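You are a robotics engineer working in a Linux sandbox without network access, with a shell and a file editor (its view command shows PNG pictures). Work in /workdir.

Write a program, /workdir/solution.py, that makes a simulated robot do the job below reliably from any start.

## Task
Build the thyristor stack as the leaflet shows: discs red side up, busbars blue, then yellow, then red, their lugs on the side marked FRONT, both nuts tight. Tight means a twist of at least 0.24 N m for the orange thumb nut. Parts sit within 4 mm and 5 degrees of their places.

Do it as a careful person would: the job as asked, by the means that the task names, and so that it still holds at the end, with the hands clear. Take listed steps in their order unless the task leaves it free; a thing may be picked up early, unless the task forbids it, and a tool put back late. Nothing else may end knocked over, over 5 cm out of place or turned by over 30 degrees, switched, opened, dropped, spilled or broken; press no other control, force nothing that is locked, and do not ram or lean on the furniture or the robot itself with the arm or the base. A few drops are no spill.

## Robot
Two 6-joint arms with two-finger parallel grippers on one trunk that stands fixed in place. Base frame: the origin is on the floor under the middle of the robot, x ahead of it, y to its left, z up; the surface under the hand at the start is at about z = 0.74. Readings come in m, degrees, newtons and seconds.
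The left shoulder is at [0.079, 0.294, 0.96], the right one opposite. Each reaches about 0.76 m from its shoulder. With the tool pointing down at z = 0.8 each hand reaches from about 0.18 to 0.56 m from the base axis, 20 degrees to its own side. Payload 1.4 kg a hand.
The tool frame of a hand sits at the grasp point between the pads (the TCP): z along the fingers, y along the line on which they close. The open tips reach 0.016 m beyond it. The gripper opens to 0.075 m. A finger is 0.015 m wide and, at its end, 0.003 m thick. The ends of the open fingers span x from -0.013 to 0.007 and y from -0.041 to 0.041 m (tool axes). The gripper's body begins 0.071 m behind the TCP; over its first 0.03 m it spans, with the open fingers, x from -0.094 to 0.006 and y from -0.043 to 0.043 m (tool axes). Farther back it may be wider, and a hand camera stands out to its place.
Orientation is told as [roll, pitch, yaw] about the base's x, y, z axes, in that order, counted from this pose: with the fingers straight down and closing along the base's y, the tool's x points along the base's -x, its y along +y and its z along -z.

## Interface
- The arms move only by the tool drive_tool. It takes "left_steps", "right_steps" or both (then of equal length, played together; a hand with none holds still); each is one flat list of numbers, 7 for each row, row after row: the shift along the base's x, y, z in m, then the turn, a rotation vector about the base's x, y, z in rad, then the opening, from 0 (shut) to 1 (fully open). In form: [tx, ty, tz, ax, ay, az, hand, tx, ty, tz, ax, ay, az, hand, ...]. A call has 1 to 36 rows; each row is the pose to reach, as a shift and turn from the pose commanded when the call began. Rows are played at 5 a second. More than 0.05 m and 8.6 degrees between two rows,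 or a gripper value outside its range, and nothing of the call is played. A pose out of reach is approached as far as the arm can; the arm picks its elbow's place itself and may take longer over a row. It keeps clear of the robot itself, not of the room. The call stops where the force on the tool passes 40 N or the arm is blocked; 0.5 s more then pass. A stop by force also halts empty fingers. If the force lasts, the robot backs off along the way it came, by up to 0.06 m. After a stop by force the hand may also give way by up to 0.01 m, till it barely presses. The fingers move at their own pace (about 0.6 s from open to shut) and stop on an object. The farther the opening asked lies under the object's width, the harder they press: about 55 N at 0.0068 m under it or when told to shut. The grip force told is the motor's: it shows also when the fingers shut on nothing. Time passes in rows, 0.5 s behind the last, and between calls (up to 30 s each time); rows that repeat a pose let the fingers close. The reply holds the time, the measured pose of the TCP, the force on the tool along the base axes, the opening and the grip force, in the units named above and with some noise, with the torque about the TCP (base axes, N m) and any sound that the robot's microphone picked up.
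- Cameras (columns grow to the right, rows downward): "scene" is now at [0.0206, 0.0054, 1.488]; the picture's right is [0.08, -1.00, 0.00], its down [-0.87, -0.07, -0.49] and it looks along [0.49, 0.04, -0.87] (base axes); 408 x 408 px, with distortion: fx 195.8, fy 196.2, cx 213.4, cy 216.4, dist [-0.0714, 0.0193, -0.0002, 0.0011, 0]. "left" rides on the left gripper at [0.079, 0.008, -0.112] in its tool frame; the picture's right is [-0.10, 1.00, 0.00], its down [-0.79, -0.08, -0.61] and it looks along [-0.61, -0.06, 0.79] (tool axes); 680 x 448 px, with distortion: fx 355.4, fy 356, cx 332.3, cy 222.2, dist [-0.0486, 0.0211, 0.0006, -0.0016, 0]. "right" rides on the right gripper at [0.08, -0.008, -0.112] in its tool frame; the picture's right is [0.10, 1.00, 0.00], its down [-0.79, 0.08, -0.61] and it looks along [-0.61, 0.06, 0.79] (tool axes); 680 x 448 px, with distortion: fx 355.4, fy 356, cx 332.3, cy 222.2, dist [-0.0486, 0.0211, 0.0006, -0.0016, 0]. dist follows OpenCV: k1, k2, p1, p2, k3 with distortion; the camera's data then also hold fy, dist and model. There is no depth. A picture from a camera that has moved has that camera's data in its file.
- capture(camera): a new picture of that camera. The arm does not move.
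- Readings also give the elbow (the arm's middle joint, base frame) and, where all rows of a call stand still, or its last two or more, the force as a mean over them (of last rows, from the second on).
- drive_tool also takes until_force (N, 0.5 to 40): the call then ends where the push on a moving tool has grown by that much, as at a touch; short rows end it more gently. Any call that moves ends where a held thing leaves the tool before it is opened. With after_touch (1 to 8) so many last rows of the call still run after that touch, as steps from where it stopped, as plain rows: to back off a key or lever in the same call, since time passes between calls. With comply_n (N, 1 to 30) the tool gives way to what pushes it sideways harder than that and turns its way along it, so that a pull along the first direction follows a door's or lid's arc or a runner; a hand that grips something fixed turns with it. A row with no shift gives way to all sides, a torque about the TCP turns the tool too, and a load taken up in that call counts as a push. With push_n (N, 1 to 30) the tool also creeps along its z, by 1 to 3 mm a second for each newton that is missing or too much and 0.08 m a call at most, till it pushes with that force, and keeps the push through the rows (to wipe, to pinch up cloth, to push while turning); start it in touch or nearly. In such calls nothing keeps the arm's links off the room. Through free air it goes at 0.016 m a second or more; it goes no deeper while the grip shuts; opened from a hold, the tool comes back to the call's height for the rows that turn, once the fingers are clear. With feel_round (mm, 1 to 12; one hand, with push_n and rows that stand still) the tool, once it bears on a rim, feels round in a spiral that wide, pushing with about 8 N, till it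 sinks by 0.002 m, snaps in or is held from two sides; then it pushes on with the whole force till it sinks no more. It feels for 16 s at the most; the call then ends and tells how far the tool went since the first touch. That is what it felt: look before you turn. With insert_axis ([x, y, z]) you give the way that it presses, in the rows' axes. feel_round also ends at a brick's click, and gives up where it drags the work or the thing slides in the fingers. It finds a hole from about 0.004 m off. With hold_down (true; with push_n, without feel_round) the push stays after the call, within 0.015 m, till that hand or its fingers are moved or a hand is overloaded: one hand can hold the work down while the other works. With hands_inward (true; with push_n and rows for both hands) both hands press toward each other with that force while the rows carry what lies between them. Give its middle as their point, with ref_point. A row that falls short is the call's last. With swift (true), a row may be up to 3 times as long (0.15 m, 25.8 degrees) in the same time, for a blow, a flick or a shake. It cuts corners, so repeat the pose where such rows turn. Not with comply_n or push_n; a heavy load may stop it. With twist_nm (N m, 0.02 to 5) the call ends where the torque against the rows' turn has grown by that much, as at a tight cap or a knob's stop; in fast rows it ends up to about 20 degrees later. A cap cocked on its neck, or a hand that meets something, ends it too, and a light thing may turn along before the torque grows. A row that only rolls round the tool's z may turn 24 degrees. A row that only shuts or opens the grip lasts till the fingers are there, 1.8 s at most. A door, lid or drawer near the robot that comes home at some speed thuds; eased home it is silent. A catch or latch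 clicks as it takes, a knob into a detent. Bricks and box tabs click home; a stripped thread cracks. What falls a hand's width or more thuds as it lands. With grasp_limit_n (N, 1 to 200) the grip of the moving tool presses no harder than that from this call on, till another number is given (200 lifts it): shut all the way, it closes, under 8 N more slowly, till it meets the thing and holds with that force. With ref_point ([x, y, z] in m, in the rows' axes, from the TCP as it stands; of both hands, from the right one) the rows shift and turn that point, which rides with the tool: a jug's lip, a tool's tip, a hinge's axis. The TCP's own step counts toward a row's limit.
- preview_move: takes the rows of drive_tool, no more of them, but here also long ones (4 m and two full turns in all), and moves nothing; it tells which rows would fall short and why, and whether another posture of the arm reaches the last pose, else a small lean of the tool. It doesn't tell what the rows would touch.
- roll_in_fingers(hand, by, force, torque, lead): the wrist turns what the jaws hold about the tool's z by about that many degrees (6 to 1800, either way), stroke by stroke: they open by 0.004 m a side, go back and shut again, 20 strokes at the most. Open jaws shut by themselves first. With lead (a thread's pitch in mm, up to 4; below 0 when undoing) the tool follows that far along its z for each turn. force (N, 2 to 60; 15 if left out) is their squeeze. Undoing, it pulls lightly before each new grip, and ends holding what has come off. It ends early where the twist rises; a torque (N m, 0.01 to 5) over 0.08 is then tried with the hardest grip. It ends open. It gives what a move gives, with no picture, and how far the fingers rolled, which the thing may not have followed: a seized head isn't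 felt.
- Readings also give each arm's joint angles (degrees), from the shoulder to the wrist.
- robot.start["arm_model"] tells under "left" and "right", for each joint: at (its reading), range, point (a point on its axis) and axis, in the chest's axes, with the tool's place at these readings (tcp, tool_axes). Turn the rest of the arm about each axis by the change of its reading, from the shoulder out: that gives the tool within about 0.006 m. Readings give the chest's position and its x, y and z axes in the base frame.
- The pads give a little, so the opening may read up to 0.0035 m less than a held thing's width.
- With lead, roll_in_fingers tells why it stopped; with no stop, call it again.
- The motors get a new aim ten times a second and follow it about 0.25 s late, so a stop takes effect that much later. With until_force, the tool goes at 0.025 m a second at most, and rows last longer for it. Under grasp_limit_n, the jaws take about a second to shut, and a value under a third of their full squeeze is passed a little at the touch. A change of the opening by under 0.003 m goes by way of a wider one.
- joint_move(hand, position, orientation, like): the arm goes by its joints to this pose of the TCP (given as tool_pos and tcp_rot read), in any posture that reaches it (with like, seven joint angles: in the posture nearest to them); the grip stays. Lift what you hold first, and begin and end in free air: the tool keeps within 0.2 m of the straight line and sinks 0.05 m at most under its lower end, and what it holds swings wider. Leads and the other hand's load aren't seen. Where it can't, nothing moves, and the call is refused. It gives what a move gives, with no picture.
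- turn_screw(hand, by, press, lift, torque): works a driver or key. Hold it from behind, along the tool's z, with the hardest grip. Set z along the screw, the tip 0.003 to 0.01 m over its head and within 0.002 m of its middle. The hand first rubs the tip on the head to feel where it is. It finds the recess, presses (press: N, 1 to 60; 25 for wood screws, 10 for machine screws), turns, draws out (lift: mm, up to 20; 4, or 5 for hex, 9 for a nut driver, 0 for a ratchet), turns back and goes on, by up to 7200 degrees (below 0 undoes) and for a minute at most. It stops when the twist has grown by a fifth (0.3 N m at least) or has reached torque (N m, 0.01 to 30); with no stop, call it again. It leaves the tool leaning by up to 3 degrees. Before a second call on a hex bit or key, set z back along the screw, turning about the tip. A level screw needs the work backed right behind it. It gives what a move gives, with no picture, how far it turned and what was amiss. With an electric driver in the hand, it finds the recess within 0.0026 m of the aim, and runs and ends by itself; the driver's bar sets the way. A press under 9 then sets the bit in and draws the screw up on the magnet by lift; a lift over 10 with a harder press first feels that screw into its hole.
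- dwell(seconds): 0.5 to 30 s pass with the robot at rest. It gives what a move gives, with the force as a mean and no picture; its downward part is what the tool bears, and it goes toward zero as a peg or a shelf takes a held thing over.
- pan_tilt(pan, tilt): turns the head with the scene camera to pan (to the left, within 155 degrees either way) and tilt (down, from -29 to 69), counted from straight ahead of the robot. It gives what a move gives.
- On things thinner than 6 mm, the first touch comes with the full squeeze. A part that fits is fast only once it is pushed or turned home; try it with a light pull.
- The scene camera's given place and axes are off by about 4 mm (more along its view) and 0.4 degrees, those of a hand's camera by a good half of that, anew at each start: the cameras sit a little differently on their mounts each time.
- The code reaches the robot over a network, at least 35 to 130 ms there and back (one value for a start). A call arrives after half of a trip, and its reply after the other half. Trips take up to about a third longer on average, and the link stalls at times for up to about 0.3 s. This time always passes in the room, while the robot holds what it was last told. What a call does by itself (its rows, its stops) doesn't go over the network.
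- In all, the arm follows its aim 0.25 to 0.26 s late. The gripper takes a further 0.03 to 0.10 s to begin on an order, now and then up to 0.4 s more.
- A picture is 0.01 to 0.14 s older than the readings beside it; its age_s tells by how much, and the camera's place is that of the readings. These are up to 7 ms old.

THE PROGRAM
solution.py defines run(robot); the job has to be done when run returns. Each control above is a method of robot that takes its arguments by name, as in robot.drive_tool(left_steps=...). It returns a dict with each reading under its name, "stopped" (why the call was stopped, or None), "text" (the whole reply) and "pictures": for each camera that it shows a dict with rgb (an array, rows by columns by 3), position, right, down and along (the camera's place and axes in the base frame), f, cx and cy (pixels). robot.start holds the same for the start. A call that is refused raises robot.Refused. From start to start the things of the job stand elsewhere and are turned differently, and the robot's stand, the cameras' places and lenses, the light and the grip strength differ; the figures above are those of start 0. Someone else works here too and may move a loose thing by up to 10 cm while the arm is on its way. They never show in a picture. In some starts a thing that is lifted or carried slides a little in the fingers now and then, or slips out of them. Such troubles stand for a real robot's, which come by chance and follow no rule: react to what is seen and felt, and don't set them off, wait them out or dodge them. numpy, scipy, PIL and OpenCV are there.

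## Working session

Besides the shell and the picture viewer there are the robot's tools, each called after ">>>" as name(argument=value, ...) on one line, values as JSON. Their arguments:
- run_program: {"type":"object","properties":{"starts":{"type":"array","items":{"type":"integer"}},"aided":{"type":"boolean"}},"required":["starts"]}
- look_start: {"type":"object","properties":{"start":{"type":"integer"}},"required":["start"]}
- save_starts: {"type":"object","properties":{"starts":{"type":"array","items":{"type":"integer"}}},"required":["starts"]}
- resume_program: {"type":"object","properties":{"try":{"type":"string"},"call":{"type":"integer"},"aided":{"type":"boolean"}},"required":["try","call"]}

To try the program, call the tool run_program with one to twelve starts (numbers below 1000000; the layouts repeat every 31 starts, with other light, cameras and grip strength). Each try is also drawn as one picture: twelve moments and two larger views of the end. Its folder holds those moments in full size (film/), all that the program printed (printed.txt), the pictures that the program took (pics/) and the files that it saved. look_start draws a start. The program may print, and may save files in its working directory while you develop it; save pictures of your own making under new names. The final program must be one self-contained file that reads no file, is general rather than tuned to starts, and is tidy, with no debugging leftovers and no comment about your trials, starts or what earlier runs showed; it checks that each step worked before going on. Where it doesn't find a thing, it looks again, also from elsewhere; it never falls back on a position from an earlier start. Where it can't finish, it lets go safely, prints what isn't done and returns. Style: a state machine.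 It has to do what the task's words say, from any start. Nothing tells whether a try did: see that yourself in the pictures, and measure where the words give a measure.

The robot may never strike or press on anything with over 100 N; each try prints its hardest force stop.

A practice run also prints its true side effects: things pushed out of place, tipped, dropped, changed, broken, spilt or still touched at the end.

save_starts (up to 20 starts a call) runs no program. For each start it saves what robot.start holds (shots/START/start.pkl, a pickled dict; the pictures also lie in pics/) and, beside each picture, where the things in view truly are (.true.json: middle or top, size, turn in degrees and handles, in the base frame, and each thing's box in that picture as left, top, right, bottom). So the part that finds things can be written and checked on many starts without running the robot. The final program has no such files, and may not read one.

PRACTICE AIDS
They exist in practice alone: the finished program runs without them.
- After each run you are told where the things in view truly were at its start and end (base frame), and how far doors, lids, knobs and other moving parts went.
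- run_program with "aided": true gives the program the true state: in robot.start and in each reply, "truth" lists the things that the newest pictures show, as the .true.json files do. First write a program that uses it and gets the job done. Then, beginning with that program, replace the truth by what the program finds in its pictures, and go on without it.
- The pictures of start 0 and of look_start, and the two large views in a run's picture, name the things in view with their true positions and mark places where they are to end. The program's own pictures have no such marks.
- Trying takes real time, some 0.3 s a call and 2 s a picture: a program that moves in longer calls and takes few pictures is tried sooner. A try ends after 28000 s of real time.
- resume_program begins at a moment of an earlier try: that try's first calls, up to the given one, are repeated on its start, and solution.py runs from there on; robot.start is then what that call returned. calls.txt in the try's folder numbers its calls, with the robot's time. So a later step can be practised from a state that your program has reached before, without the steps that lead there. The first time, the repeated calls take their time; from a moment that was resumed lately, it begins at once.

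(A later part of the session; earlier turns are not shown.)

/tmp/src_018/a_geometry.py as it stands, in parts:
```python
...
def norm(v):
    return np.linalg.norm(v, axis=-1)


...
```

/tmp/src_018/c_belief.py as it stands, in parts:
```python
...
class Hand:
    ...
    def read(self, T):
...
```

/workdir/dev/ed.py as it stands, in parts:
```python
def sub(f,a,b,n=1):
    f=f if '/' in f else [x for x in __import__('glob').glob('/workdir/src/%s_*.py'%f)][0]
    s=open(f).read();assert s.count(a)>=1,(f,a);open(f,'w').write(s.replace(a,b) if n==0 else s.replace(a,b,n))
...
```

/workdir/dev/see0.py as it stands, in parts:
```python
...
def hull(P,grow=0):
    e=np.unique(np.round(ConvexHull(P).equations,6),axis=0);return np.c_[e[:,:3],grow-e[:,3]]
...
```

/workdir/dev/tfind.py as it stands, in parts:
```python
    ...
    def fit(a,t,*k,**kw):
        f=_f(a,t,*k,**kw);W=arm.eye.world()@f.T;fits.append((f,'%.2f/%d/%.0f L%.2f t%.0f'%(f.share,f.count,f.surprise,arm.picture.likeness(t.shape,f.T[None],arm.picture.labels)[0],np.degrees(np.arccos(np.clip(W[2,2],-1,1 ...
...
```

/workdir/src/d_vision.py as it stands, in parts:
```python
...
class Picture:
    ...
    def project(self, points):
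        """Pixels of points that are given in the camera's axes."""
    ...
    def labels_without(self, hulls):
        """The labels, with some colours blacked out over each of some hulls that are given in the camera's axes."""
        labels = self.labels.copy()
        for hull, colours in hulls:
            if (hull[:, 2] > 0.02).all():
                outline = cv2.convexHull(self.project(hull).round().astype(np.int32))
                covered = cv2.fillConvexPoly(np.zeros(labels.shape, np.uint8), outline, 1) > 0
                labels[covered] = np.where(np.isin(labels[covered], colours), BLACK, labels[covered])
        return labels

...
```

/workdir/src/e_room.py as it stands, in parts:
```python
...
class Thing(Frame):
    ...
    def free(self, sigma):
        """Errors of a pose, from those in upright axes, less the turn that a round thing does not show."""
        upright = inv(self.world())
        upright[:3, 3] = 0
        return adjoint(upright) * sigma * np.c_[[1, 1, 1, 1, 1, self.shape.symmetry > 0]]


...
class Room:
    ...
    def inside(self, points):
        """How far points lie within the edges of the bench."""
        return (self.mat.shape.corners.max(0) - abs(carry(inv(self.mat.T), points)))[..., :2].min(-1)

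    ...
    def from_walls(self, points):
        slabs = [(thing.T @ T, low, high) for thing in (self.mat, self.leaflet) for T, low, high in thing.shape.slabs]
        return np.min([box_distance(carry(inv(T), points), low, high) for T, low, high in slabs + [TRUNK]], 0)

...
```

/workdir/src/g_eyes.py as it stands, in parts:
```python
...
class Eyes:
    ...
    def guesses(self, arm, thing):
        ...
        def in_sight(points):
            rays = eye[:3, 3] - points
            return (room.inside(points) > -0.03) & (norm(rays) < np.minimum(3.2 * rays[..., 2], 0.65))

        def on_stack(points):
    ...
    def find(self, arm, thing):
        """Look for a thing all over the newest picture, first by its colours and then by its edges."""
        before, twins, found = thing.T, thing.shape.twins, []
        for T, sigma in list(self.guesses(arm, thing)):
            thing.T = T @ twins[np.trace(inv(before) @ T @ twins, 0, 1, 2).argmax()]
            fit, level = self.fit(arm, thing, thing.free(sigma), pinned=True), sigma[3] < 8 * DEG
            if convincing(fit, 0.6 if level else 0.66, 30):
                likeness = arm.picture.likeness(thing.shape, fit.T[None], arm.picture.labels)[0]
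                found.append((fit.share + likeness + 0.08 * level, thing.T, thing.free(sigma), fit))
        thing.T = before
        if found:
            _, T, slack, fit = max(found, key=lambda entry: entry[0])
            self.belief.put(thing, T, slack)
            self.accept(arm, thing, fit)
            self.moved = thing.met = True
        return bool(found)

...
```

```bash
cd /workdir; for f in mock hooks tfind rep det dbg build lib ed mont; do echo "#### $f"; cat dev/$f.py; done
```

```text
#### mock
# offline run of the planner with perfect execution:  mock.py start...
import sys,pickle,glob,subprocess,os
exec(open('/workdir/solution.py').read())
RESUME=None;VERBOSE=0;MAX_TROUBLES=3
class Robot:
    class Refused(Exception): pass
    def __init__(s,n):
        s.start=pickle.load(open(f'/workdir/shots/{n}/start.pkl','rb'));s.tr=merged_truth(n);s.state=dict(s.start)
        if n==12: s.tr.append(dict(name='stack foot',centre=[.544,-.021,.83],yaw=-135,tilt=0,foot_top_z=[.74,.9]))
    def capture(s,camera): return s.start
    def pan_tilt(s,**k): return dict(s.state,stopped=None)
    def drive_tool(s,**kw): return dict(s.state,stopped=None)
ROWS=[0]
def _p(self,joints,opening=None,force=None,**o):
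    JOB.robot.n+=1;ROWS[0]+=len(joints)
    assert self.hand.joints(self.hand.frames(joints)[:,6],0,5*DEG)[1].all(),'rows out of reach'
    self.aim=self.hand.q=joints[-1]
    if opening is not None:
        self.asked=self.opening=np.ravel(opening)[-1]
        m=JOB.move
        if self.asked==0 and m and m.arm is self and len(joints)==1 and hasattr(m,'grip') and length(self.aimed(),m.thing.world()@m.grip)<.2: self.opening=m.width
def play(self,joints,opening=None,force=None,**o):
    _p(self,joints,opening,force)
    if o.get('grasp_limit_n',200)<200 and self.asked==0: self.opening=.031
    if o.get('twist_nm',0)>.3: self.aim=self.hand.q=joints[2];return 'twist'
Arm.play=play
def look(self,arm):
    JOB.robot.n+=1;tr=JOB.robot.r.tr;V=inv(arm.eye.world())
    for t in list(tr):
        if truth_name(t) not in SHAPES: continue
        T=truth_pose(t);sh=SHAPES[truth_name(t)]
        p=carry(V@T,sh.spots[:,:3])
        if arm.picture.shows(p,self.blockers(arm,[])).mean()>.85 and norm(p).max()<.65:
            th=[x for x in self.room.lost() if x.shape.name==sh.name][0];self.belief.put(th,T,spread(1,1,1,1));tr[:]=[u for u in tr if u is not t]
    return self.room.others()
Eyes.look=look
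Eyes.lettered=lambda s,arm,points:True if arm.picture.shows(carry(inv(arm.eye.world()),points),s.blockers(arm,s.room.others())).mean()>.5 else None
def look_round(self,arm):
    self.look(arm);room=self.room;points = carry(inv(arm.eye.world()), room.patches + 0.025 * EZ)
    room.unseen -= arm.picture.shows(points, self.blockers(arm, room.others())) & (norm(points) < 0.55)
Eyes.look_round=look_round
_fl=Eyes.find_leaflet
def fl(self,data):
    if not _fl(self,data):
        F=truth_pose([t for t in JOB.robot.r.tr if t['name']=='stack foot'][0]);self.belief.put(self.room.leaflet,F@shift(0,.28,0),spread(1,1,1,1))
    return True
Eyes.find_leaflet=fl
save=lambda *a:0
COUNT={}
def log(job,*a):
    if a[0].isupper(): COUNT[a[0]]=COUNT.get(a[0],0)+1
    if a[0] in('TROUBLE','GIVE_UP') or len(sys.argv)==2 and a[0].isupper(): print(' ',*a,flush=True)
_route=Planner.route
def route(self,arm,goal,opening):
    try: return _route(self,arm,goal,opening)
    except Trouble:
        ends=np.array([arm.aimed(),goal]);B=inv(BENCH(JOB))
        print('   route fails: held',arm.held and arm.held.shape.name,'ends',(B@ends)[:,:3,3]*1e3,'gaps',self.gaps(arm,ends,opening)*1e3,'q',arm.hand.joints(ends)[0]/DEG,'apart',apart(balls(arm.hand.frames(arm.hand.joints(ends)[0])),arm.partner.balls())*1e3,'partner',(B@arm.partner.aimed())[:3,3]*1e3);raise
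Planner.route=route
for n in map(int,sys.argv[1:]):
    ROWS[0]=0;COUNT.clear();t0=time.time();print('start',n,flush=True);run(Robot(n));print('  calls',JOB.robot.n,'rows',ROWS[0],'stack',len(JOB.stack)-1,*['%s %d'%(k.lower(),COUNT.get(k,0)) for k in('SEARCH','HAUL','SET_ASIDE')],'%.0fs'%(time.time()-t0),flush=True)
#### hooks

# ======== development hooks
import pickle,io,os,time,glob,json,traceback
np.set_printoptions(precision=1,suppress=True,linewidth=220)
class Spy:
    def __init__(s,robot,n=0):
        s.r=robot;s.n=n;s.start=robot.start;s.Refused=robot.Refused;s.truth=[];s.last=None
    def __getattr__(s,name):
        f=getattr(s.r,name)
        def call(**kw):
            s.n+=1;r=f(**kw)
            if name=='capture': s.truth=r.get('truth') or []
            else: s.last=r
            for k in r:
                if 'out of reach' in k: log(JOB,'  !!',k,r[k])
            if r.get('stopped'): log(JOB,'  STOP',r['stopped'])
            t=r.get('text','')
            for key in('ound','hear','thud','click','crack'):
                i=t.find(key)
                if i>=0 and name!='capture': log(JOB,'  !!',t[max(0,i-10):i+70].replace('\n',' '));break
            return r
        return call
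LOGFILE=[]
def log(job,*a):
    line=' '.join(map(str,('#%d'%job.robot.n,*a)));LOGFILE.append(line+'\n')
    if a[0] in('TROUBLE','FINISH','GIVE_UP'): print(line,flush=True)
def BENCH(job): return job.foot.T if not job.foot.lost() else turn(2,-135*DEG)
JOB=None
def truth_err(job,thing):
    c=thing.middle() if 'busbar' in thing.shape.name else carry(thing.world(),np.array([[0,0,thing.shape.middle[2]]]))[0]
    ts=[t for t in job.robot.truth if truth_name(t)==thing.shape.name]
    if not ts: return ''
    t=min(ts,key=lambda t:norm(t['centre']-c));return 'true-est %s tilt %s'%((t['centre']-c)@BENCH(job)[:3,:3]*1e3,t['tilt'])+(' z %s yaw %s'%(t['foot_top_z'][0],t['yaw']) if 'nut' in t['name'] else '')
_look=Eyes.look
def look(self,arm):
    job=JOB;fits={};_fit=Eyes.fit
    def fit(s,a,thing,*k,**kw):
        fits[thing]=_fit(s,a,thing,*k,**kw);return fits[thing]
    lost=set(job.room.lost());Eyes.fit=fit;before=arm.hand.frames(arm.hand.q)[6];q=arm.hand.q
    try: seen=_look(self,arm)
    finally: Eyes.fit=_fit
    im=canvas(arm.picture)
    for f in fits.values():
        if f.count: draw_fit(im,arm.picture,f)
    cv2.imwrite('dbg_%03d.jpg'%job.robot.n,im[::-1,::-1],[1,85])
    th=job.move.thing if job.move else None
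    o=' '.join('%s!%.2f/%d/%.0f'%(t.shape.name[:4],f.share,f.count,f.surprise) for t,f in fits.items() if t not in seen and f.count>=20)
    x=''
    if th in fits: x='| %s %.2f/%d/%.0f %s'%(th.shape.name[:4],fits[th].share,fits[th].count,fits[th].surprise,truth_err(job,th))
    if th is not None and th.parent is job.move.arm.hand: x+=' inhand %s'%(step_between(np.eye(4),job.move.grip@th.T)*U)
    x+=''.join(' LOST '+t.shape.name for t in set(job.room.lost())-lost)
    log(job,' look',arm.side[0],'seen',len(seen),'innov %.1f'%(norm(arm.hand.frames(q)[6][:3,3]-before[:3,3])*1e3),o,x)
    return seen
Eyes.look=look
_find=Eyes.find
def find(self,arm,thing):
    a=thing.world();r=_find(self,arm,thing)
    if r: log(JOB,' found',thing.shape.name,'moved %.0f'%(norm((thing.world()-a)[:2,3])*1e3) if a[2,3]>0 else '',truth_err(JOB,thing))
    return r
Eyes.find=find
_lettered=Eyes.lettered
def lettered(self,arm,points):
    r=_lettered(self,arm,points);p=carry(inv(arm.eye.world()),points);shown=arm.picture.shows(p,self.blockers(arm,self.room.others()))
    if shown.any(): log(JOB,' lettered',r,'shown %.2f'%shown.mean(),np.percentile(sample(arm.picture.smooth,arm.picture.project(p[shown])[None])[0,:,0],[15,50,85]))
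    return r
Eyes.lettered=lettered
_look_round=Eyes.look_round
def look_round(self,arm):
    _look_round(self,arm);room=self.room;B=inv(BENCH(JOB));c=carry(B@room.mat.T,room.mat.shape.corners)[:,:2];L=B@room.leaflet.T
    log(JOB,' room mat',c.min(0)*1e3,c.max(0)*1e3,'leaflet',L[:3,3]*1e3,round(yaw_of(L)/DEG),'lost',[t.shape.name for t in room.lost()],'owed',(room.looks_owed()>0).sum(),'odd',((room.looks_owed()>0)&(room.worth==ODD)).sum())
Eyes.look_round=look_round
_settle=Arm.settle
def settle(self,T,tol,*a,**k):
    n=JOB.robot.n;m=_settle(self,T,tol,*a,**k)
    if VERBOSE: log(JOB,' settle',self.side[0],'%d calls miss %.1f'%(JOB.robot.n-n,m*1e3),'trim',self.trim/DEG)
    return m
Arm.settle=settle
_follow=Arm.follow
def follow(self,way,pace=1.0,**k):
    _follow(self,way,pace,**k)
    if VERBOSE: log(JOB,' follow',self.side[0],len(way),'miss',(self.hand.world()[:3,3]-way[-1][:3,3])@BENCH(JOB)[:3,:3]*1e3,'dq',(self.hand.q-self.aim)/DEG)
Arm.follow=follow
_play=Arm.play;PLAYS=[]
def play(self,joints,*a,**k):
    q0=self.hand.q;r=_play(self,joints,*a,**k)
    PLAYS.append(dict(n=JOB.robot.n,side=self.side,q0=q0,q=self.hand.q,aim=self.aim,cmd=unchain(inv(self.hand.place)@self.command),trim=self.trim,lead=self.lead,rows=len(joints),held=self.held and self.held.shape.name,give=self.give(self.aim,self.force),force=self.force,op=self.opening))
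    return r
Arm.play=play
_wiggle=Job.wiggle
def wiggle(self,arm,place,radius):
    a=(inv(place)@arm.held.world());_wiggle(self,arm,place,radius);b=(inv(place)@arm.held.world())
    log(self,' wiggle %.1f'%(radius*1e3),step_between(np.eye(4),a)*U,'->',step_between(np.eye(4),b)*U)
Job.wiggle=wiggle
_twist=Job.twist
def twist(self,turns,grip,torque,press=0.0):
    arm=self.move.arm;info=[];pl=arm.play
    def play(joints,*a,**k):
        r=pl(joints,*a,**k);L=self.robot.last
        if 'twist_nm' in k and L: info.append('lag %s F %s T %s op %.1f/%.0fN'%(step_between(arm.aimed(),arm.hand.world())*U,L[arm.side+'_ft_force'],L[arm.side+'_ft_torque'],arm.opening*1e3,L[arm.side+'_grip_force']))
        return r
    arm.play=play
    try: r=_twist(self,turns,grip,torque,press)
    finally: del arm.play
    log(self,' twist',grip,'z %.1f gap %.1f'%(self.move.thing.T[2,3]*1e3,self.over_bar(self.move.thing)*1e3),r and round(r/DEG,1),*info);return r
Job.twist=twist
def lean_of(g): return round(np.degrees(np.arctan2(g[:2,2]@-g[:2,0]/max(norm(g[:2,0]),1e-9),-g[2,2])))
def describe(job):
    m=job.move;B=inv(BENCH(job));f=lambda T:'%s/%.0f'%(((B@T)[:2,3]*1e3).round(),yaw_of(B@T)/DEG)
    if isinstance(m,Haul): return '%s %s cost %.1f from %s to %s joints %s'%(m.thing.shape.name,m.arm.side,m.cost,f(m.thing.world()),f(trailed(m.thing.world()@m.twin,m.way)),m.arm.hand.joints(m.thing.world()@m.twin@m.tool)[0]/DEG)
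    return '%s %s cost %.1f lean %d at %s w%.0f from %s to %s'%(m.thing.shape.name,m.arm.side,m.cost,lean_of(m.grip),(carry(m.grip,PAD)[0]*1e3).round(),m.width*1e3,f(m.thing.world()),'STACK tilt %.0f z %.0f'%(np.degrees(np.arccos(min(1,m.goal[2,2]))),(m.goal[2,3]-TABLE)*1e3) if m.final else f(m.goal))
def persistent(job):
    ids={id(job.robot):'robot'};objs={'robot':job.robot}
    for k,v in list(job.shapes.items())+[(a.side,a.gripper) for a in job.arms]+[(k,v) for k,v in globals().items() if isinstance(v,type) and v.__module__==Job.__module__]:
        ids[id(v)]=k;objs[k]=v
    return ids,objs
def save(job,state):
    ids,_=persistent(job)
    class P(pickle.Pickler):
        def persistent_id(s,o): return ids.get(id(o))
    pics=[a.picture for a in job.arms]
    for a in job.arms:
        p=Picture.__new__(Picture);p.__dict__={k:v for k,v in a.picture.__dict__.items() if np.size(v)<100};a.picture=p
    with open('ck_%03d_%s.pkl'%(job.robot.n,state.__name__),'wb') as f: P(f).dump((job.__dict__,state.__name__))
    for a,p in zip(job.arms,pics): a.picture=p
def load(robot,path):
    job=Job.__new__(Job);objs=dict(robot=robot,left=Gripper(1),right=Gripper(-1),**SHAPES)
    class Up(pickle.Unpickler):
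        def persistent_load(s,k): return objs[k] if k in objs else globals()[k]
    job.__dict__,name=Up(open(path,'rb')).load();return job,getattr(job,name)
def run(robot):
    global JOB,SHAPES
    SHAPES=all_shapes();t0=time.time()
    if RESUME:
        spy=Spy(robot,int(os.path.basename(RESUME).split('_')[1]));job,state=load(spy,RESUME)
    else:
        job=Job(Spy(robot));state=job.survey
    JOB=job;troubles=0
    if 'experiment' in globals(): state=experiment(job,state)
    while state:
        log(job,state.__name__.upper(),'%.0fs'%(time.time()-t0),describe(job) if state.__name__ in('fetch','haul') else '')
        if job.robot.n and hasattr(job,state.__name__): save(job,state)
        if state.__name__=='choose' and len(job.stack)>STOP_AT: break
        try: state=state()
        except Trouble as e:
            log(job,'TROUBLE',e);troubles+=1
            if troubles>MAX_TROUBLES: break
            state=job.react(e)
        except Exception:
            print(traceback.format_exc());break
    if PLAYS: pickle.dump(PLAYS,open('plays.pkl','wb'))
    if LOGFILE: open('log.txt','w').write(''.join(LOGFILE))
#### tfind
exec(open('/workdir/dev/rep.py').read())
ims=[];run,name=sys.argv[1:3];tr=np.array(eval(sys.argv[3]))
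for n in map(int,sys.argv[4:]):
    job,arm=at(run,n)
    for t in job.room.things: t.met=True
    near=min([t for t in job.room.things if t.shape.name==name],key=lambda t:norm((t.middle()-tr)[:2])-t.lost())
    if not near.lost(): job.belief.put(near,shift(z=NOWHERE)@near.world(),np.zeros(6))
    arm.take_picture()
    for t in job.room.others():
        f=job.eyes.fit(arm,t)
        if convincing(f): job.eyes.accept(arm,t,f)
    t0=time.time();fits=[];_f=job.eyes.fit
    def fit(a,t,*k,**kw):
        f=_f(a,t,*k,**kw);W=arm.eye.world()@f.T;fits.append((f,'%.2f/%d/%.0f L%.2f t%.0f'%(f.share,f.count,f.surprise,arm.picture.likeness(t.shape,f.T[None],arm.picture.labels)[0],np.degrees(np.arccos(np.clip(W[2,2],-1,1))))));return f
    job.eyes.fit=fit;r=_find(job.eyes,arm,near);job.eyes.fit=_f
    print(n,'%.1fs'%(time.time()-t0),r and ('FOUND %s tilt %.0f'%((tr-near.middle())*1e3,np.degrees(np.arccos(near.T[2,2])))),' | '.join(s for f,s in sorted(fits,key=lambda f:-f[0].share)[:5]))
    im=canvas(arm.picture,3)
    if r: draw_fit(im,arm.picture,_f(arm,near),3)
    c=arm.picture.project(carry(inv(arm.eye.world()),(near.middle() if r else tr)[None]))[0]*3
    im=cv2.getRectSubPix(im,(500,400),tuple(map(float,c)))[::-1,::-1].copy();cv2.putText(im,str(n),(5,20),0,.7,(0,255,255),2);ims.append(im)
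while len(ims)%4: ims.append(ims[0]*0)
cv2.imwrite('/workdir/m.png',np.vstack([np.hstack(ims[i:i+4]) for i in range(0,len(ims),4)]))
#### rep
# replay helpers: exec after building solution.py
import sys,pickle,glob,os,json
exec(open('/workdir/solution.py').read())
SHAPES=all_shapes()
def captures(run):
    calls=[int(l.split()[0]) for l in open(f'/workdir/runs/{run}/calls.txt') if l.split()[-1]=='capture']
    pics=[f for f in sorted(glob.glob(f'/workdir/runs/{run}/pics/*.png'),key=lambda f:int(os.path.basename(f).split('_')[0])) if not os.path.basename(f).startswith('000')]
    assert len(calls)==len(pics),(len(calls),len(pics));return dict(zip(calls,pics))
def picdata(f):
    d=json.load(open(f[:-4]+'.json'));d['rgb']=cv2.imread(f)[:,:,::-1].copy();return d
class Rep:
    class Refused(Exception): pass
    def __init__(s,run): s.run=run;s.caps=captures(run);s.n=0;s.truth=[];s.plays=pickle.load(open(f'/workdir/runs/{run}/plays.pkl','rb'))
    def capture(s,camera): return dict(pictures={camera:picdata(s.caps[s.n])})
def at(run,n):
    """the job just before the look of call n"""
    global JOB
    r=Rep(run);cks=[(int(os.path.basename(f).split('_')[1]),os.path.getmtime(f),f) for f in glob.glob(f'/workdir/runs/{run}/ck_*.pkl')]
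    k,_,f=max(c for c in cks if c[0]<n);job,_=load(r,f);JOB=job;r.n=n
    for a in job.arms:
        p=[p for p in r.plays if p['side']==a.side and p['n']<n]
        if p: a.reading=a.hand.place@chain(p[-1]['q'])[6];a.hand.read(a.reading);a.opening=p[-1]['op'];a.aim=p[-1]['aim']
    return job,[a for a in job.arms if a.side in r.caps[n]][0]
#### det
# bench + detector on the start pictures:  det.py start...
exec(open('/workdir/dev/lib.py').read())
SHAPES=all_shapes()
class R:
    def __init__(s,n): s.start=pickle.load(open(f'/workdir/shots/{n}/start.pkl','rb'))
    def capture(s,camera): return s.start
_h=Gripper(1),Gripper(-1)
Gripper=lambda s:_h[s<0]
for k in 'foot rest block insulator disc bar nut'.split():
    sh=globals()[k+'_shape']();globals()[k+'_shape']=(lambda sh:lambda:sh)(sh)
busbar_shape=lambda c,x:SHAPES[c+' busbar']
np.set_printoptions(precision=0)
import os
if os.environ.get('V'):
    _c=Picture.candidates;_f=Eyes.fit
    def c(s,shape,*a):
        r=_c(s,shape,*a)
        if os.environ['V'] in shape.name: print('   cand',shape.name,*['%.2f %s/%.0f'%(l,(inv(F)@T)[:2,3]*1e3,yaw_of(inv(F)@T)/DEG) for l,T in r])
        return r
    def f(s,arm,thing,*a,**k):
        r=_f(s,arm,thing,*a,**k)
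        if k and os.environ['V'] in thing.shape.name: print('      fit %.2f/%d/%.0f'%(r.share,r.count,r.surprise))
        return r
    Picture.candidates=c;Eyes.fit=f
for n in list(map(int,sys.argv[1:])) or range(31):
    job=Job(R(n));tr=merged_truth(n);t0=time.time();room=job.room
    F=truth_pose(([t for t in tr if t['name']=='stack foot']+[dict(name='',centre=[.544,-.021,.83],yaw=-135,tilt=0,foot_top_z=[.74,.9])])[0])
    D=job.robot.start['pictures']['scene'];ok=job.eyes.find_mat(D);job.eyes.find_leaflet(D);room.search_anew()
    def bench(F):
        c=carry(inv(F)@room.mat.T,room.mat.shape.corners)[::2,:2];L=inv(F)@room.leaflet.T;M=inv(F)@room.mat.T;m=M[:2,3];c=c[np.argsort(np.arctan2(*(c-m).T[::-1]))]
        return 'mat %s yaw %.1f walls %d'%(np.r_[c[0],c[1]]*1e3,wrap(yaw_of(M),np.pi/2)/DEG,len(room.mat.shape.slabs))+(' no leaflet' if room.leaflet.lost() else ' leaflet %s/%.0f'%(L[:2,3]*1e3,yaw_of(L)/DEG))
    print(n,ok and bench(F),*['true %s/%.0f'%((inv(F)@truth_pose(t))[:2,3]*1e3,yaw_of(inv(F)@truth_pose(t))/DEG) for t in tr if t['name']=='leaflet'],'%.1fs'%(time.time()-t0))
    ims=[]
    for a in job.arms:
        t0=time.time();job.eyes.look_round(a);ims.append((a,canvas(a.picture,1),time.time()-t0))
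    errs=[];G=np.eye(4) if job.foot.lost() else F@inv(job.foot.T)
    for th in room.others():
        ts=[truth_pose(t) for t in tr if truth_name(t)==th.shape.name]
        if not ts: errs.append(th.shape.name[:4]+'?');continue
        W=G@th.T;T=min(ts,key=lambda T:norm((T-W)[:3,3]));e=norm((T-W)[:3,3])*1e3;y=abs(wrap(yaw_of(T)-yaw_of(W),th.shape.symmetry))/DEG if th.shape.symmetry else 0
        if e>5 or y>3: errs.append('%s %.0fmm/%.0f'%(th.shape.name[:5],e,y))
    print('    abs',(G@job.foot.T-job.foot.T)[:2,3]*1e3,'lost',[t.shape.name[:5] for t in room.lost()],'off',errs,'%.1fs %.1fs'%(ims[0][2],ims[1][2]),'' if job.foot.lost() else bench(job.foot.T),flush=True)
    if len(sys.argv)>1:
        for a,im,_ in ims:
            for th in room.others()+[room.mat,room.leaflet]:
                T=inv(a.eye.world())@th.T;e=a.picture.facing_edges(th.shape,T,Fingers.solids)
                dots(im,a.picture.project(carry(T,e[:,:3])),(0,255,255),1)
        pal=np.array([(80,160,80),(0,0,0),(190,190,190),(200,150,80),(255,0,0),(0,255,255),(0,0,255),(0,140,255),(60,110,200),(30,50,100),(0,130,130),(150,200,240)],np.uint8)
        cv2.imwrite(f'/tmp/det_{n}_dbg.png',np.hstack([x[::-1,::-1] for a,im,_ in ims for x in(im,pal[a.picture.labels])]))
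#### dbg
np.set_printoptions(precision=2,suppress=True,linewidth=200)
U=np.array([1e3]*3+[1/DEG]*3)
def truth_pose(t):
    T=turn(2,t['yaw']*DEG);T[:3,3]=np.array(t['centre'])-T[:3,:3]@[0,-.0178 if 'tipped' in t['name'] else 0,0];T[2,3]=t['foot_top_z'][0];return T
def truth_name(t):
    n=t['name']
    return n.replace('-tipped','') if 'tipped' in n else {'stack foot':'foot','brown insulator':'insulator','disc thyristor':'disc','orange thumb nut':'thumb nut'}.get(n,n)
def canvas(pic,sc=2): return cv2.resize(np.clip(pic.rgb,0,255).astype(np.uint8)[:,:,::-1],None,fx=sc,fy=sc,interpolation=cv2.INTER_CUBIC)
def dots(im,uv,col,sc=2,r=13):
    for u in uv:
        if abs(u).max()<5000: cv2.circle(im,tuple(np.int32(((u+.5)*sc-.5)*16)),r,col,-1,16,4)
def draw_fit(im,pic,f,sc=2):
    if f.count:
        uv=pic.project(carry(f.T,f.edges[:,:3]));dots(im,uv[f.matched],(0,255,0),sc);dots(im,uv[~f.matched],(255,0,255),sc)
def merged_truth(n):
    out=[]
    for f in sorted(glob.glob(f'/workdir/shots/{n}/pics/*.true.json')):
        for t in json.load(open(f))['things']:
            if not any(u['name']==t['name'] and np.linalg.norm(np.subtract(t['centre'],u['centre']))<.01 for u in out): out.append(t)
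    return out
def all_shapes():
    return {s.name:s for s in[foot_shape(),rest_shape(),block_shape(),insulator_shape(),disc_shape(),bar_shape(),nut_shape(),busbar_shape('blue',-22),busbar_shape('yellow',0),busbar_shape('red',22)]}
def truth_pose(t):
    T=turn(2,t['yaw']*DEG);c=np.array(t['centre']);bus='tipped' in t['name']
    if t['tilt'] and bus:
        # the direction of the tilt is not told: take the one that best gives the told heights
        s=SHAPES[truth_name(t)];a=np.arange(72)*5*DEG;R=turn(2,a)@turn(0,t['tilt']*DEG)@turn(2,-a)@T
        R[:,:3,3]=c-R[:,:3,:3]@s.middle;z=carry(R,s.corners)[:,:,2];zb=carry(R,box_corners(s.corners.min(0),s.corners.max(0)))[:,:,2]
        return R[(abs(z.min(1)-t['foot_top_z'][0])+abs(z.max(1)-t['foot_top_z'][1])).argmin()]
    T[:3,3]=c-T[:3,:3]@[0,-.0178 if bus else 0,0];T[2,3]=t['foot_top_z'][0];return T
#### build
import sys,glob
# build.py [KEY=value ...] [extra.py]
opt=dict(RESUME='None',STOP_AT='99',VERBOSE='0',MAX_TROUBLES='6');extra=[]
for a in sys.argv[1:]:
    if '=' in a: k,v=a.split('=',1);opt[k]=repr(glob.glob('/workdir/runs/%s*'%v)[0]) if k=='RESUME' else v
    else: extra.append(open(a).read())
src='\n\n'.join(open(f).read().strip('\n')+'\n' for f in sorted(glob.glob('/workdir/src/[a-y]_*.py')))
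open('/workdir/solution.py','w').write(src+open('/workdir/dev/hooks.py').read()+open('/workdir/dev/dbg.py').read()+''.join('%s=%s\n'%kv for kv in opt.items())+'\n'.join(extra))
print(opt)
#### lib
import glob,pickle,json,time,sys
exec('\n'.join(open(f).read() for f in sorted(glob.glob('/workdir/src/[a-y]_*.py'))))
exec(open('/workdir/dev/dbg.py').read())
#### ed
def sub(f,a,b,n=1):
    f=f if '/' in f else [x for x in __import__('glob').glob('/workdir/src/%s_*.py'%f)][0]
    s=open(f).read();assert s.count(a)>=1,(f,a);open(f,'w').write(s.replace(a,b) if n==0 else s.replace(a,b,n))
def cut(f,a,b,new):
    f=f if '/' in f else [x for x in __import__('glob').glob('/workdir/src/%s_*.py'%f)][0]
    s=open(f).read();i=s.index(a);j=s.index(b,i) if b else len(s);open(f,'w').write(s[:i]+new+s[j:])
#### mont
import sys,cv2,numpy as np,os
# mont.py out cols scale files...
out,cols,sc=sys.argv[1],int(sys.argv[2]),float(sys.argv[3])
ims=[]
for f in sys.argv[4:]:
    im=cv2.imread(f)
    if 'scene' not in f and 'film' not in f and 'dbg' not in f: im=im[::-1,::-1].copy()
    im=cv2.resize(im,None,fx=sc,fy=sc,interpolation=cv2.INTER_CUBIC if sc>1 else cv2.INTER_AREA)
    cv2.putText(im,os.path.basename(f)[:-4],(5,15),0,.5,(0,255,255),1)
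    ims.append(im)
H=max(i.shape[0] for i in ims);W=max(i.shape[1] for i in ims)
ims=[cv2.copyMakeBorder(i,0,H-i.shape[0],0,W-i.shape[1],0) for i in ims]
while len(ims)%cols: ims.append(ims[0]*0)
cv2.imwrite(out,np.vstack([np.hstack(ims[i:i+cols]) for i in range(0,len(ims),cols)]))
```

```bash
cd /workdir; cat > /tmp/e.py <<'EOF'
exec(open('/workdir/dev/ed.py').read())
sub('g',"found.append((fit.share + likeness + 0.08 * level, thing.T, thing.free(sigma), fit))",
"found.append((0.36 * fit.share * fit.count ** 0.25 + likeness + 0.08 * level, thing.T, thing.free(sigma), fit))")
EOF
python3 /tmp/e.py; python3 dev/build.py; rm -f m.png; cd /tmp/mk 2>/dev/null || mkdir -p /tmp/mk; cd /tmp/mk; timeout 500 python3 /workdir/dev/tfind.py 018_start22 insulator "[.401,.038,.755]" 52 54 57 60 63 66 69 72; grep -n "" /workdir/runs/018_start22/log.txt | sed -n 20,110p | cut -c1-190
```

```text
{'RESUME': 'None', 'STOP_AT': '99', 'VERBOSE': '0', 'MAX_TROUBLES': '6'}
52 0.7s FOUND [13.63  5.25 11.94] tilt 24 0.77/61/0 L0.84 t0 | 0.72/57/4 L1.00 t24 | 0.70/60/8 L0.91 t23 | 0.70/46/8 L1.00 t123 | 0.66/61/2 L0.97 t16
54 0.7s FOUND [ 8.88 -0.55  3.69] tilt 28 0.83/42/4 L0.77 t28 | 0.82/28/4 L0.60 t94 | 0.77/39/14 L0.82 t22 | 0.73/45/4 L0.77 t18 | 0.52/52/2 L0.84 t0
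57 0.8s FOUND [11.22 -2.62  1.21] tilt 23 0.87/61/2 L0.89 t23 | 0.84/62/4 L0.92 t23 | 0.84/61/7 L0.89 t25 | 0.83/41/2 L0.95 t89 | 0.82/62/5 L0.87 t22
60 0.7s FOUND [ 13.43 -17.42  13.86] tilt 65 0.72/36/7 L0.72 t65 | 0.64/55/2 L0.67 t17 | 0.60/53/1 L0.72 t16 | 0.41/64/3 L0.57 t29 | 0.38/52/10 L0.73 t0
63 0.7s FOUND [11.67  2.51  6.84] tilt 23 0.82/60/2 L1.00 t23 | 0.78/60/3 L1.00 t23 | 0.78/41/4 L0.94 t108 | 0.77/61/12 L1.00 t23 | 0.75/60/20 L1.00 t16
20:#7 SEARCH 24s 
21:#10  found disc  true-est [-6.24  8.06  0.  ] tilt 0
22:#10  look r seen 10 innov 10.6 cool!0.19/113/2 cool!0.19/113/2 
23:#10  room mat [-275.47 -251.07] [275.26 747.36] leaflet [  0.91 286.22   0.1 ] 15 lost ['cooling block', 'cooling block'] unseen 50
24:#10 SEARCH 33s 
25:#13  found cooling block  true-est [-6.88  8.54  0.94] tilt 0
26:#13  look r seen 8 innov 8.2 cool!0.19/104/12 
27:#13  room mat [-274.76 -250.97] [276.1  747.52] leaflet [  1.15 286.     0.09] 15 lost ['cooling block'] unseen 34
28:#13 SEARCH 41s 
29:#16  look l seen 11 innov 1.6 cool!0.29/58/20 
30:#16  room mat [-274.73 -250.83] [276.11 747.67] leaflet [  0.97 286.26   0.15] 15 lost ['cooling block'] unseen 24
31:#16 SEARCH 53s 
32:#19  found cooling block  true-est [-6.88 11.08  0.92] tilt 0
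33:#19  look l seen 12 innov 5.0 busb!0.51/119/2 
34:#19  room mat [-274.96 -250.81] [276.32 747.93] leaflet [  0.74 286.85   0.04] 15 lost [] unseen 21
35:#19 SEARCH 60s 
36:#19 READ_FOOT 60s 
37:#22  look l seen 11 innov 0.8  
38:#22  lettered True shown 1.00 [16.42 34.14 51.69]
39:#22 CHOOSE 67s 
40:#22 FETCH 70s insulator left cost 13.1 lean 10 at [ 0. -0.  6.] w42 from [ -49. -115.]/40 to [ 111. -214.]/27
41:#24  look l seen 10 innov 2.4  | insu 0.74/61/2 true-est [-7.62 11.22 -0.03] tilt 0
42:#26  look l seen 8 innov 0.5 clam!0.50/24/4 | insu 0.67/61/2 true-est [-7.61 11.48 -0.06] tilt 0
43:#30  look l seen 10 innov 0.9  | insu 0.75/48/1 true-est [-7.34 11.38 -0.65] tilt 1 inhand [ 0.13  0.15 -1.1  -1.48  0.55 -0.  ]
44:#30 SET_ASIDE 91s 
45:#37  look l seen 9 innov 1.1 busb!0.56/52/1 | insu 0.70/61/0 true-est [-7.78 11.21 -0.07] tilt 0
46:#37 CHOOSE 110s 
47:#37 FETCH 112s insulator left cost 10.4 lean 61 at [ 0.  0. 12.] w42 from [ 110. -214.]/27 to STACK tilt 0 z 19
48:#39  found insulator moved 110 true-est [-114.26  -12.31    0.2 ] tilt 0
49:#39  look l seen 10 innov 1.4  | insu 0.73/64/5 true-est [-7.34 11.1  -0.23] tilt 0
50:#39 CHOOSE 120s 
51:#39 FETCH 122s insulator left cost 10.5 lean 61 at [ 0.  0. 12.] w42 from [ 109. -214.]/27 to STACK tilt 0 z 19
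52:#41  look l seen 9 innov 0.3 insu!0.43/42/17 | insu 0.81/64/3 true-est [-7.21 11.03 -0.22] tilt 0
53:#46  look l seen 6 innov 0.5 yell!0.63/41/4 insu!0.34/64/23 | insu 0.77/44/2 true-est [-8.81 10.03 -0.19] tilt 0 inhand [ 0.26 -0.15 -2.44  0.16 -0.09 -0.13]
54:#46 BRING 138s 
55:#48   STOP stopped in row 9 (left hand): the held thing left the tool; the commanded pose is now the measured one
56:#48 TROUBLE the insulator slipped out
57:#48 RECOVER 151s 
58:#48 AFTER_DROP 151s 
59:#49 CHOOSE 152s 
60:#49 SEARCH 152s 
61:#52  found insulator moved 110 true-est [-7.25 11.65  0.01] tilt 0
62:#52  look l seen 11 innov 1.1 busb!0.50/117/3 insu!0.56/61/5 | insu 0.56/61/5 true-est [  -5.5    46.07 8950.88] tilt 0
63:#52  room mat [-275.31 -250.83] [277.02 748.51] leaflet [  0.75 287.36  -0.88] 15 lost ['insulator'] unseen 104
64:#52 SEARCH 163s 
65:#54  look l seen 13 innov 0.8 busb!0.58/69/14 insu!0.48/52/2 | insu 0.48/52/2 true-est [ -10.13   45.05 8950.88] tilt 0
66:#54  room mat [-275.44 -250.7 ] [276.28 748.31] leaflet [  0.46 287.63  -0.83] 15 lost ['insulator'] unseen 56
67:#54 SEARCH 170s 
68:#57  look r seen 8 innov 6.3 insu!0.46/59/6 | insu 0.46/59/6 true-est [ -10.1    45.17 8950.88] tilt 0
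69:#57  room mat [-275.57 -250.88] [276.53 748.34] leaflet [  0.41 287.61  -0.82] 15 lost ['insulator'] unseen 43
70:#57 SEARCH 180s 
71:#60  look r seen 9 innov 0.9 busb!0.51/124/3 insu!0.40/47/2 | insu 0.40/47/2 true-est [  -9.76   43.82 8950.89] tilt 0
72:#60  room mat [-275.27 -250.78] [276.28 748.13] leaflet [  0.21 287.82  -0.76] 15 lost ['insulator'] unseen 31
73:#60 SEARCH 188s 
74:#63  found insulator  true-est [-9.54  7.73  6.02] tilt 155
75:#63  look l seen 12 innov 0.6 busb!0.42/131/2 | insu 0.61/61/0 true-est [-9.54  7.73  6.02] tilt 155
76:#63  room mat [-275.28 -250.83] [276.29 748.1 ] leaflet [  0.17 287.86  -0.79] 15 lost [] unseen 27
77:#63 SEARCH 197s 
78:#63 CHOOSE 197s 
79:#63 FETCH 199s insulator left cost 16.4 lean 61 at [-0. -0. 12.] w42 from [ 112. -141.]/38 to STACK tilt 0 z 19
80:#65  found yellow busbar moved 66 true-est [-30.63 -50.42   7.05] tilt 0
81:#65  look l seen 10 innov 0.5 insu!0.19/54/4 | insu 0.19/54/4 true-est [-9.52  7.77  6.02] tilt 155
82:#65 TROUBLE the insulator is not seen
83:#65 RECOVER 207s 
84:#70 CHOOSE 218s 
85:#70 SEARCH 218s 
86:#72  found insulator  true-est [-6.41 11.54  5.98] tilt 155
87:#72  look l seen 12 innov 0.3 busb!0.61/70/9 | insu 0.67/61/2 true-est [-6.41 11.54  5.98] tilt 155
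88:#72  room mat [-275.34 -250.87] [276.76 748.35] leaflet [  0.27 287.92  -0.96] 15 lost [] unseen 104
89:#72 SEARCH 224s 
90:#72 CHOOSE 224s 
91:#72 FETCH 226s insulator left cost 17.8 lean 61 at [-0.  0. 12.] w42 from [ 109. -145.]/34 to STACK tilt 0 z 19
92:#76  look l seen 11 innov 0.8 busb!0.42/88/4 insu!0.32/47/7 | insu 0.32/47/7 true-est [-6.44 11.53  5.98] tilt 155
93:#76 TROUBLE the insulator is not seen
94:#76 RECOVER 238s 
95:#80 CHOOSE 247s 
96:#80 SEARCH 247s 
97:#82  found yellow busbar moved 76 true-est [-7.01  8.07  0.96] tilt 0
98:#82  found insulator  true-est [-12.46   5.52   6.  ] tilt 155
99:#82  look l seen 13 innov 0.4 busb!0.51/118/1 | insu 0.62/61/2 true-est [-12.46   5.52   6.  ] tilt 155
100:#82  room mat [-275.36 -250.98] [277.02 748.41] leaflet [  0.42 287.88  -1.04] 15 lost [] unseen 104
101:#82 SEARCH 253s 
102:#82 CHOOSE 253s 
103:#82 FETCH 255s insulator left cost 16.5 lean 61 at [ 0.  0. 12.] w42 from [ 115. -139.]/36 to STACK tilt 0 z 19
104:#84  look l seen 8 innov 0.7 busb!0.29/96/2 insu!0.34/65/33 yell!0.54/46/11 | insu 0.34/65/33 true-est [-12.48   5.52   6.  ] tilt 155
105:#84 TROUBLE the insulator is not seen
106:#84 RECOVER 264s 
107:#87 CHOOSE 271s 
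108:#87 SEARCH 271s 
109:#89  found insulator  true-est [-6.65 11.71  5.99] tilt 155
110:#89  look l seen 13 innov 0.3 busb!0.63/79/7 | insu 0.72/61/1 true-est [-6.65 11.71  5.99] tilt 155Traceback (most recent call last):
  File "/workdir/dev/tfind.py", line 4, in <module>
    job,arm=at(run,n)
            ~~^^^^^^^
  File "<string>", line 23, in at
KeyError: 66
```

```bash
cd /tmp/mk; rm -f /workdir/m.png; timeout 500 python3 /workdir/dev/tfind.py 018_start0 "cooling block" "[.348,-.029,.758]" 255 257 260 263 272 286 289 297 299 422 446
```

```text
255 1.2s FOUND [-3.45  2.91  1.52] tilt 12 0.98/113/4 L0.75 t12 | 0.98/113/4 L0.75 t12 | 0.98/113/2 L0.75 t12 | 0.97/77/4 L0.69 t168 | 0.97/77/2 L0.75 t168
257 0.7s FOUND [-416.64   29.66  -11.11] tilt 154 0.83/42/6 L1.00 t154 | 0.79/38/9 L0.59 t33 | 0.56/73/9 L0.92 t144 | 0.29/51/22 L0.89 t66 | 0.23/113/10 L0.78 t103
260 0.9s FOUND [-2.7   3.83  1.48] tilt 13 0.85/113/1 L0.85 t13 | 0.85/113/1 L0.85 t13 | 0.84/113/3 L0.85 t13 | 0.78/77/1 L0.86 t167 | 0.78/77/1 L0.86 t167
263 1.1s FOUND [-2.68  4.77  1.6 ] tilt 13 0.91/113/2 L0.85 t13 | 0.91/113/2 L0.85 t13 | 0.91/113/2 L0.85 t13 | 0.88/77/4 L0.86 t166 | 0.87/77/8 L0.86 t166
272 1.2s FOUND [-3.01  5.49  2.65] tilt 13 0.99/77/2 L0.86 t167 | 0.97/77/3 L0.86 t167 | 0.96/113/2 L0.85 t13 | 0.95/113/5 L0.85 t13 | 0.94/113/9 L0.85 t13
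286 1.1s FOUND [-4.47  5.51  3.03] tilt 14 0.97/113/11 L0.88 t14 | 0.96/113/2 L0.88 t14 | 0.96/113/4 L0.90 t14 | 0.96/77/6 L0.87 t166 | 0.96/77/3 L0.85 t166
289 1.2s FOUND [-3.65  2.66  2.46] tilt 10 0.95/74/3 L0.86 t171 | 0.95/74/1 L0.86 t171 | 0.95/74/2 L0.86 t171 | 0.95/110/2 L0.85 t10 | 0.94/111/3 L0.85 t10
297 1.3s FOUND [-3.83  3.56  1.05] tilt 12 1.00/65/2 L0.86 t168 | 1.00/65/2 L0.86 t168 | 1.00/65/3 L0.86 t168 | 0.99/101/3 L0.85 t12 | 0.99/101/3 L0.85 t12
299 1.0s FOUND [-3.36  3.74  1.14] tilt 12 0.99/77/4 L0.77 t168 | 0.98/113/1 L0.73 t12 | 0.98/113/2 L0.73 t12 | 0.98/113/1 L0.73 t12 | 0.97/77/4 L0.80 t168
422 1.3s FOUND [-4.59  1.27  3.35] tilt 10 1.00/113/3 L0.85 t10 | 1.00/113/2 L0.85 t10 | 1.00/113/1 L0.85 t10 | 1.00/77/3 L0.86 t170 | 1.00/77/2 L0.86 t170
446 1.2s FOUND [-3.02  2.75  1.68] tilt 12 0.99/113/3 L0.72 t12 | 0.99/113/6 L0.72 t12 | 0.99/113/2 L0.72 t12 | 0.99/77/6 L0.74 t168 | 0.99/77/3 L0.74 t168
```

View /workdir/m.png

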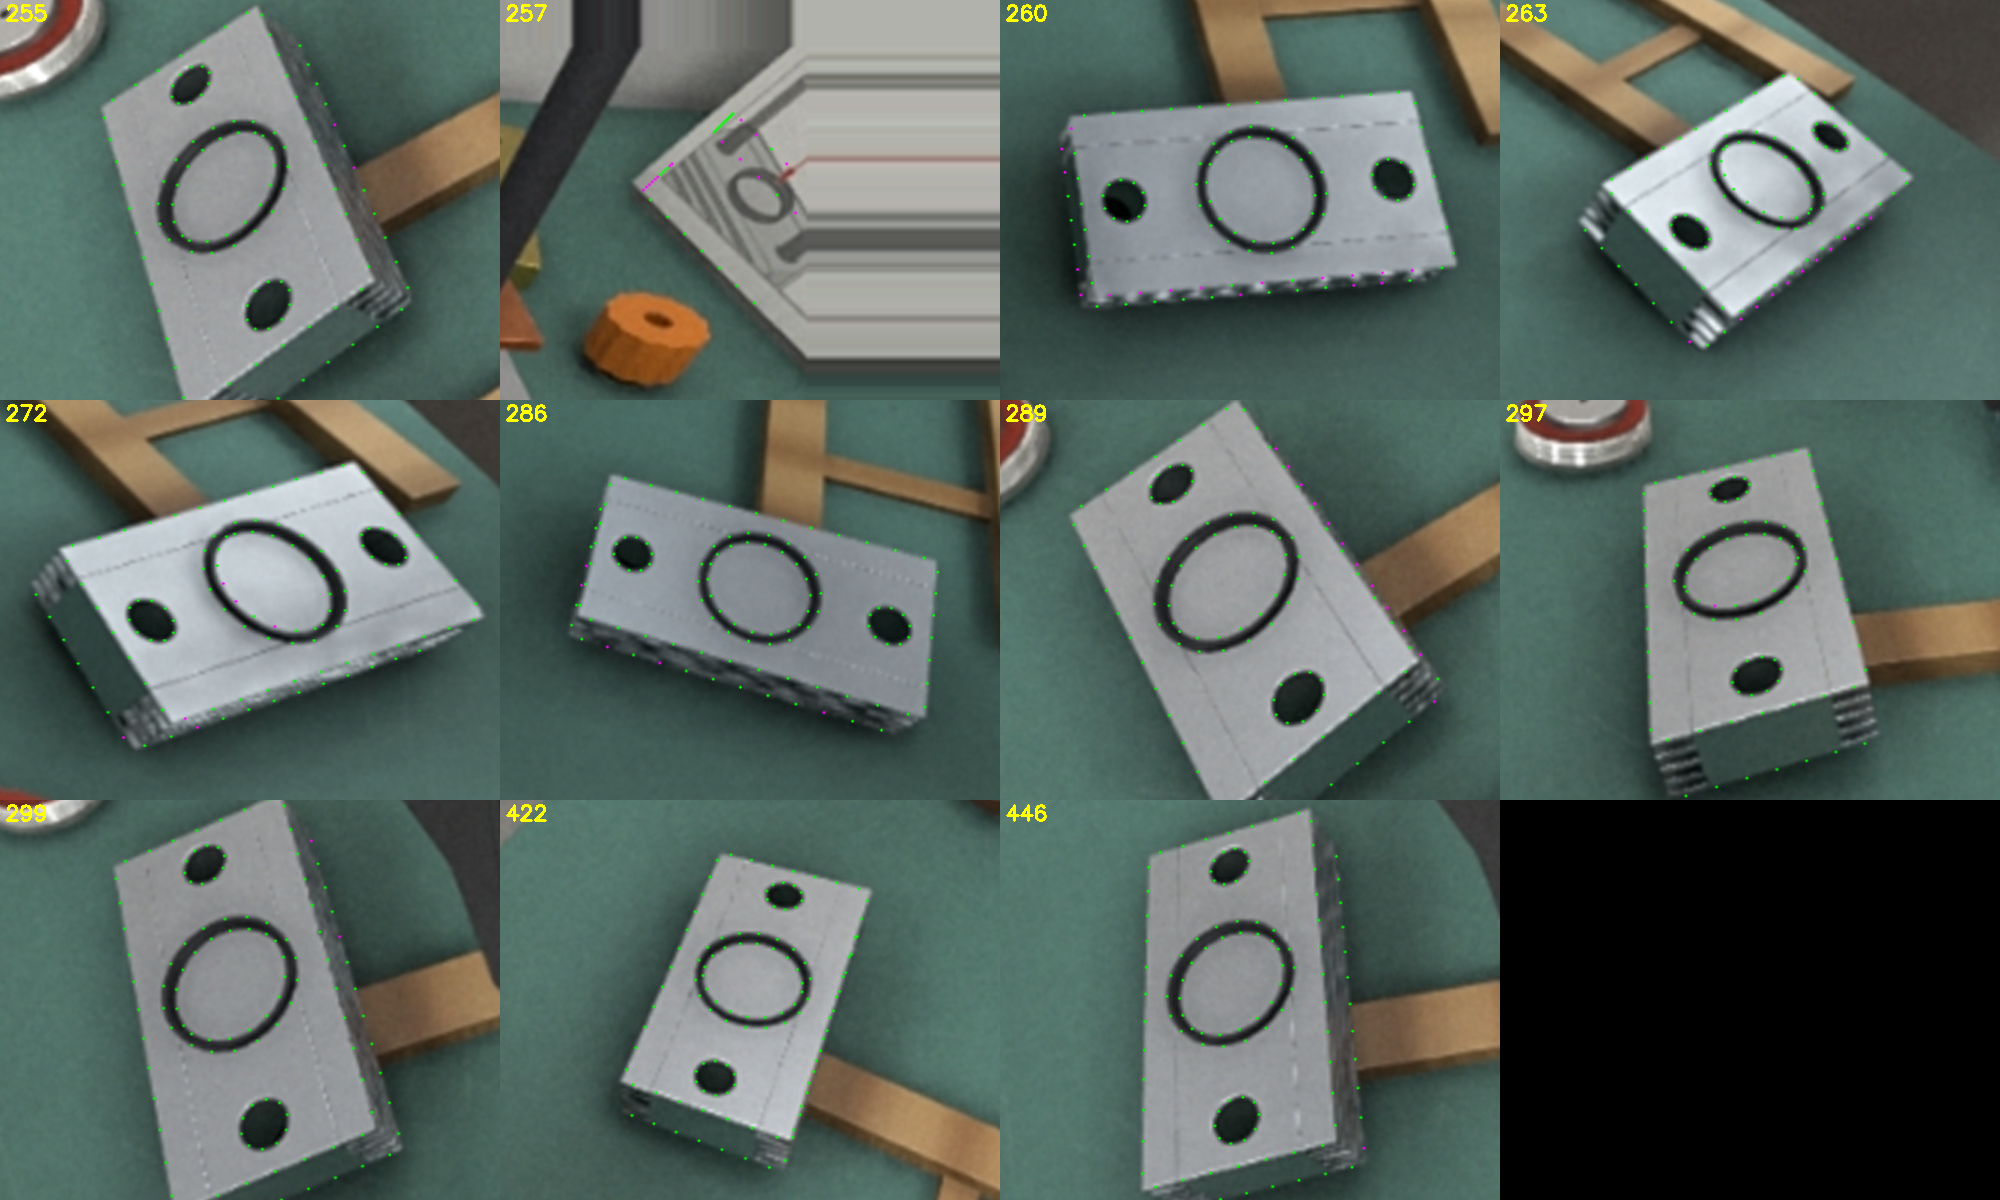

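```bash
cd /workdir; cat > /tmp/e.py <<'EOF'
exec(open('/workdir/dev/ed.py').read())
sub('d',"""            if (hull[:, 2] > 0.02).all():
                outline = cv2.convexHull(self.project(hull).round().astype(np.int32))
""","""            points = np.linspace(hull[:, None], hull, 9).reshape(-1, 3)
            points = points[points[:, 2] > 0.02]
            if len(points):
                outline = cv2.convexHull(self.project(points).round().astype(np.int32))
""")
sub('g',"""            return (room.inside(points) > -0.03) & (norm(rays) < np.minimum(3.2 * rays[..., 2], 0.65))
""","""            return ((room.inside(points) > -0.03) & (room.from_walls(points) > -0.015)
                    & (norm(rays) < np.minimum(3.2 * rays[..., 2], 0.65)))
""")
EOF
python3 /tmp/e.py; python3 dev/build.py; cd /tmp/mk; timeout 500 python3 /workdir/dev/tfind.py 018_start0 "cooling block" "[.348,-.029,.758]" 255 257; grep -n "slipped\|red busbar" /workdir/runs/018_start0/log.txt | cut -c1-200 | tail -30
```

```text
{'RESUME': 'None', 'STOP_AT': '99', 'VERBOSE': '0', 'MAX_TROUBLES': '6'}
255 1.2s FOUND [-3.41  2.9   1.61] tilt 12 0.98/113/1 L0.75 t12 | 0.98/113/2 L0.75 t12 | 0.98/113/4 L0.75 t12 | 0.97/77/8 L0.75 t168 | 0.97/77/4 L0.75 t168
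257 0.7s False 0.27/77/1 L1.00 t89 | 0.17/93/13 L0.86 t113 | 0.14/77/7 L0.68 t96
11:#5  found red busbar  true-est [ 0.37 -3.63 -2.74] tilt 0
285:#407 FETCH 1014s red busbar left cost 1.8 lean 48 at [ 22. -48.   9.] w18 from [159. 118.]/10 to STACK tilt 0 z 124
297:#422  room mat [-270.54 -250.37] [275.74 747.16] leaflet [  5.55 299.76  -0.19] 8 lost ['red busbar'] unseen 106
299:#424  found red busbar  true-est [-0.76 -3.12 -1.47] tilt 0
304:#424 FETCH 1048s red busbar left cost 2.0 lean 44 at [ 22. -48.   9.] w18 from [164. 107.]/8 to STACK tilt 0 z 124
310:#441 TROUBLE the red busbar slipped out
315:#446  found red busbar  true-est [-0.59 -3.88  0.25] tilt 0
320:#446 FETCH 1086s red busbar left cost 3.6 lean 35 at [ 22. -48.   8.] w18 from [121.  11.]/18 to STACK tilt 0 z 124
```

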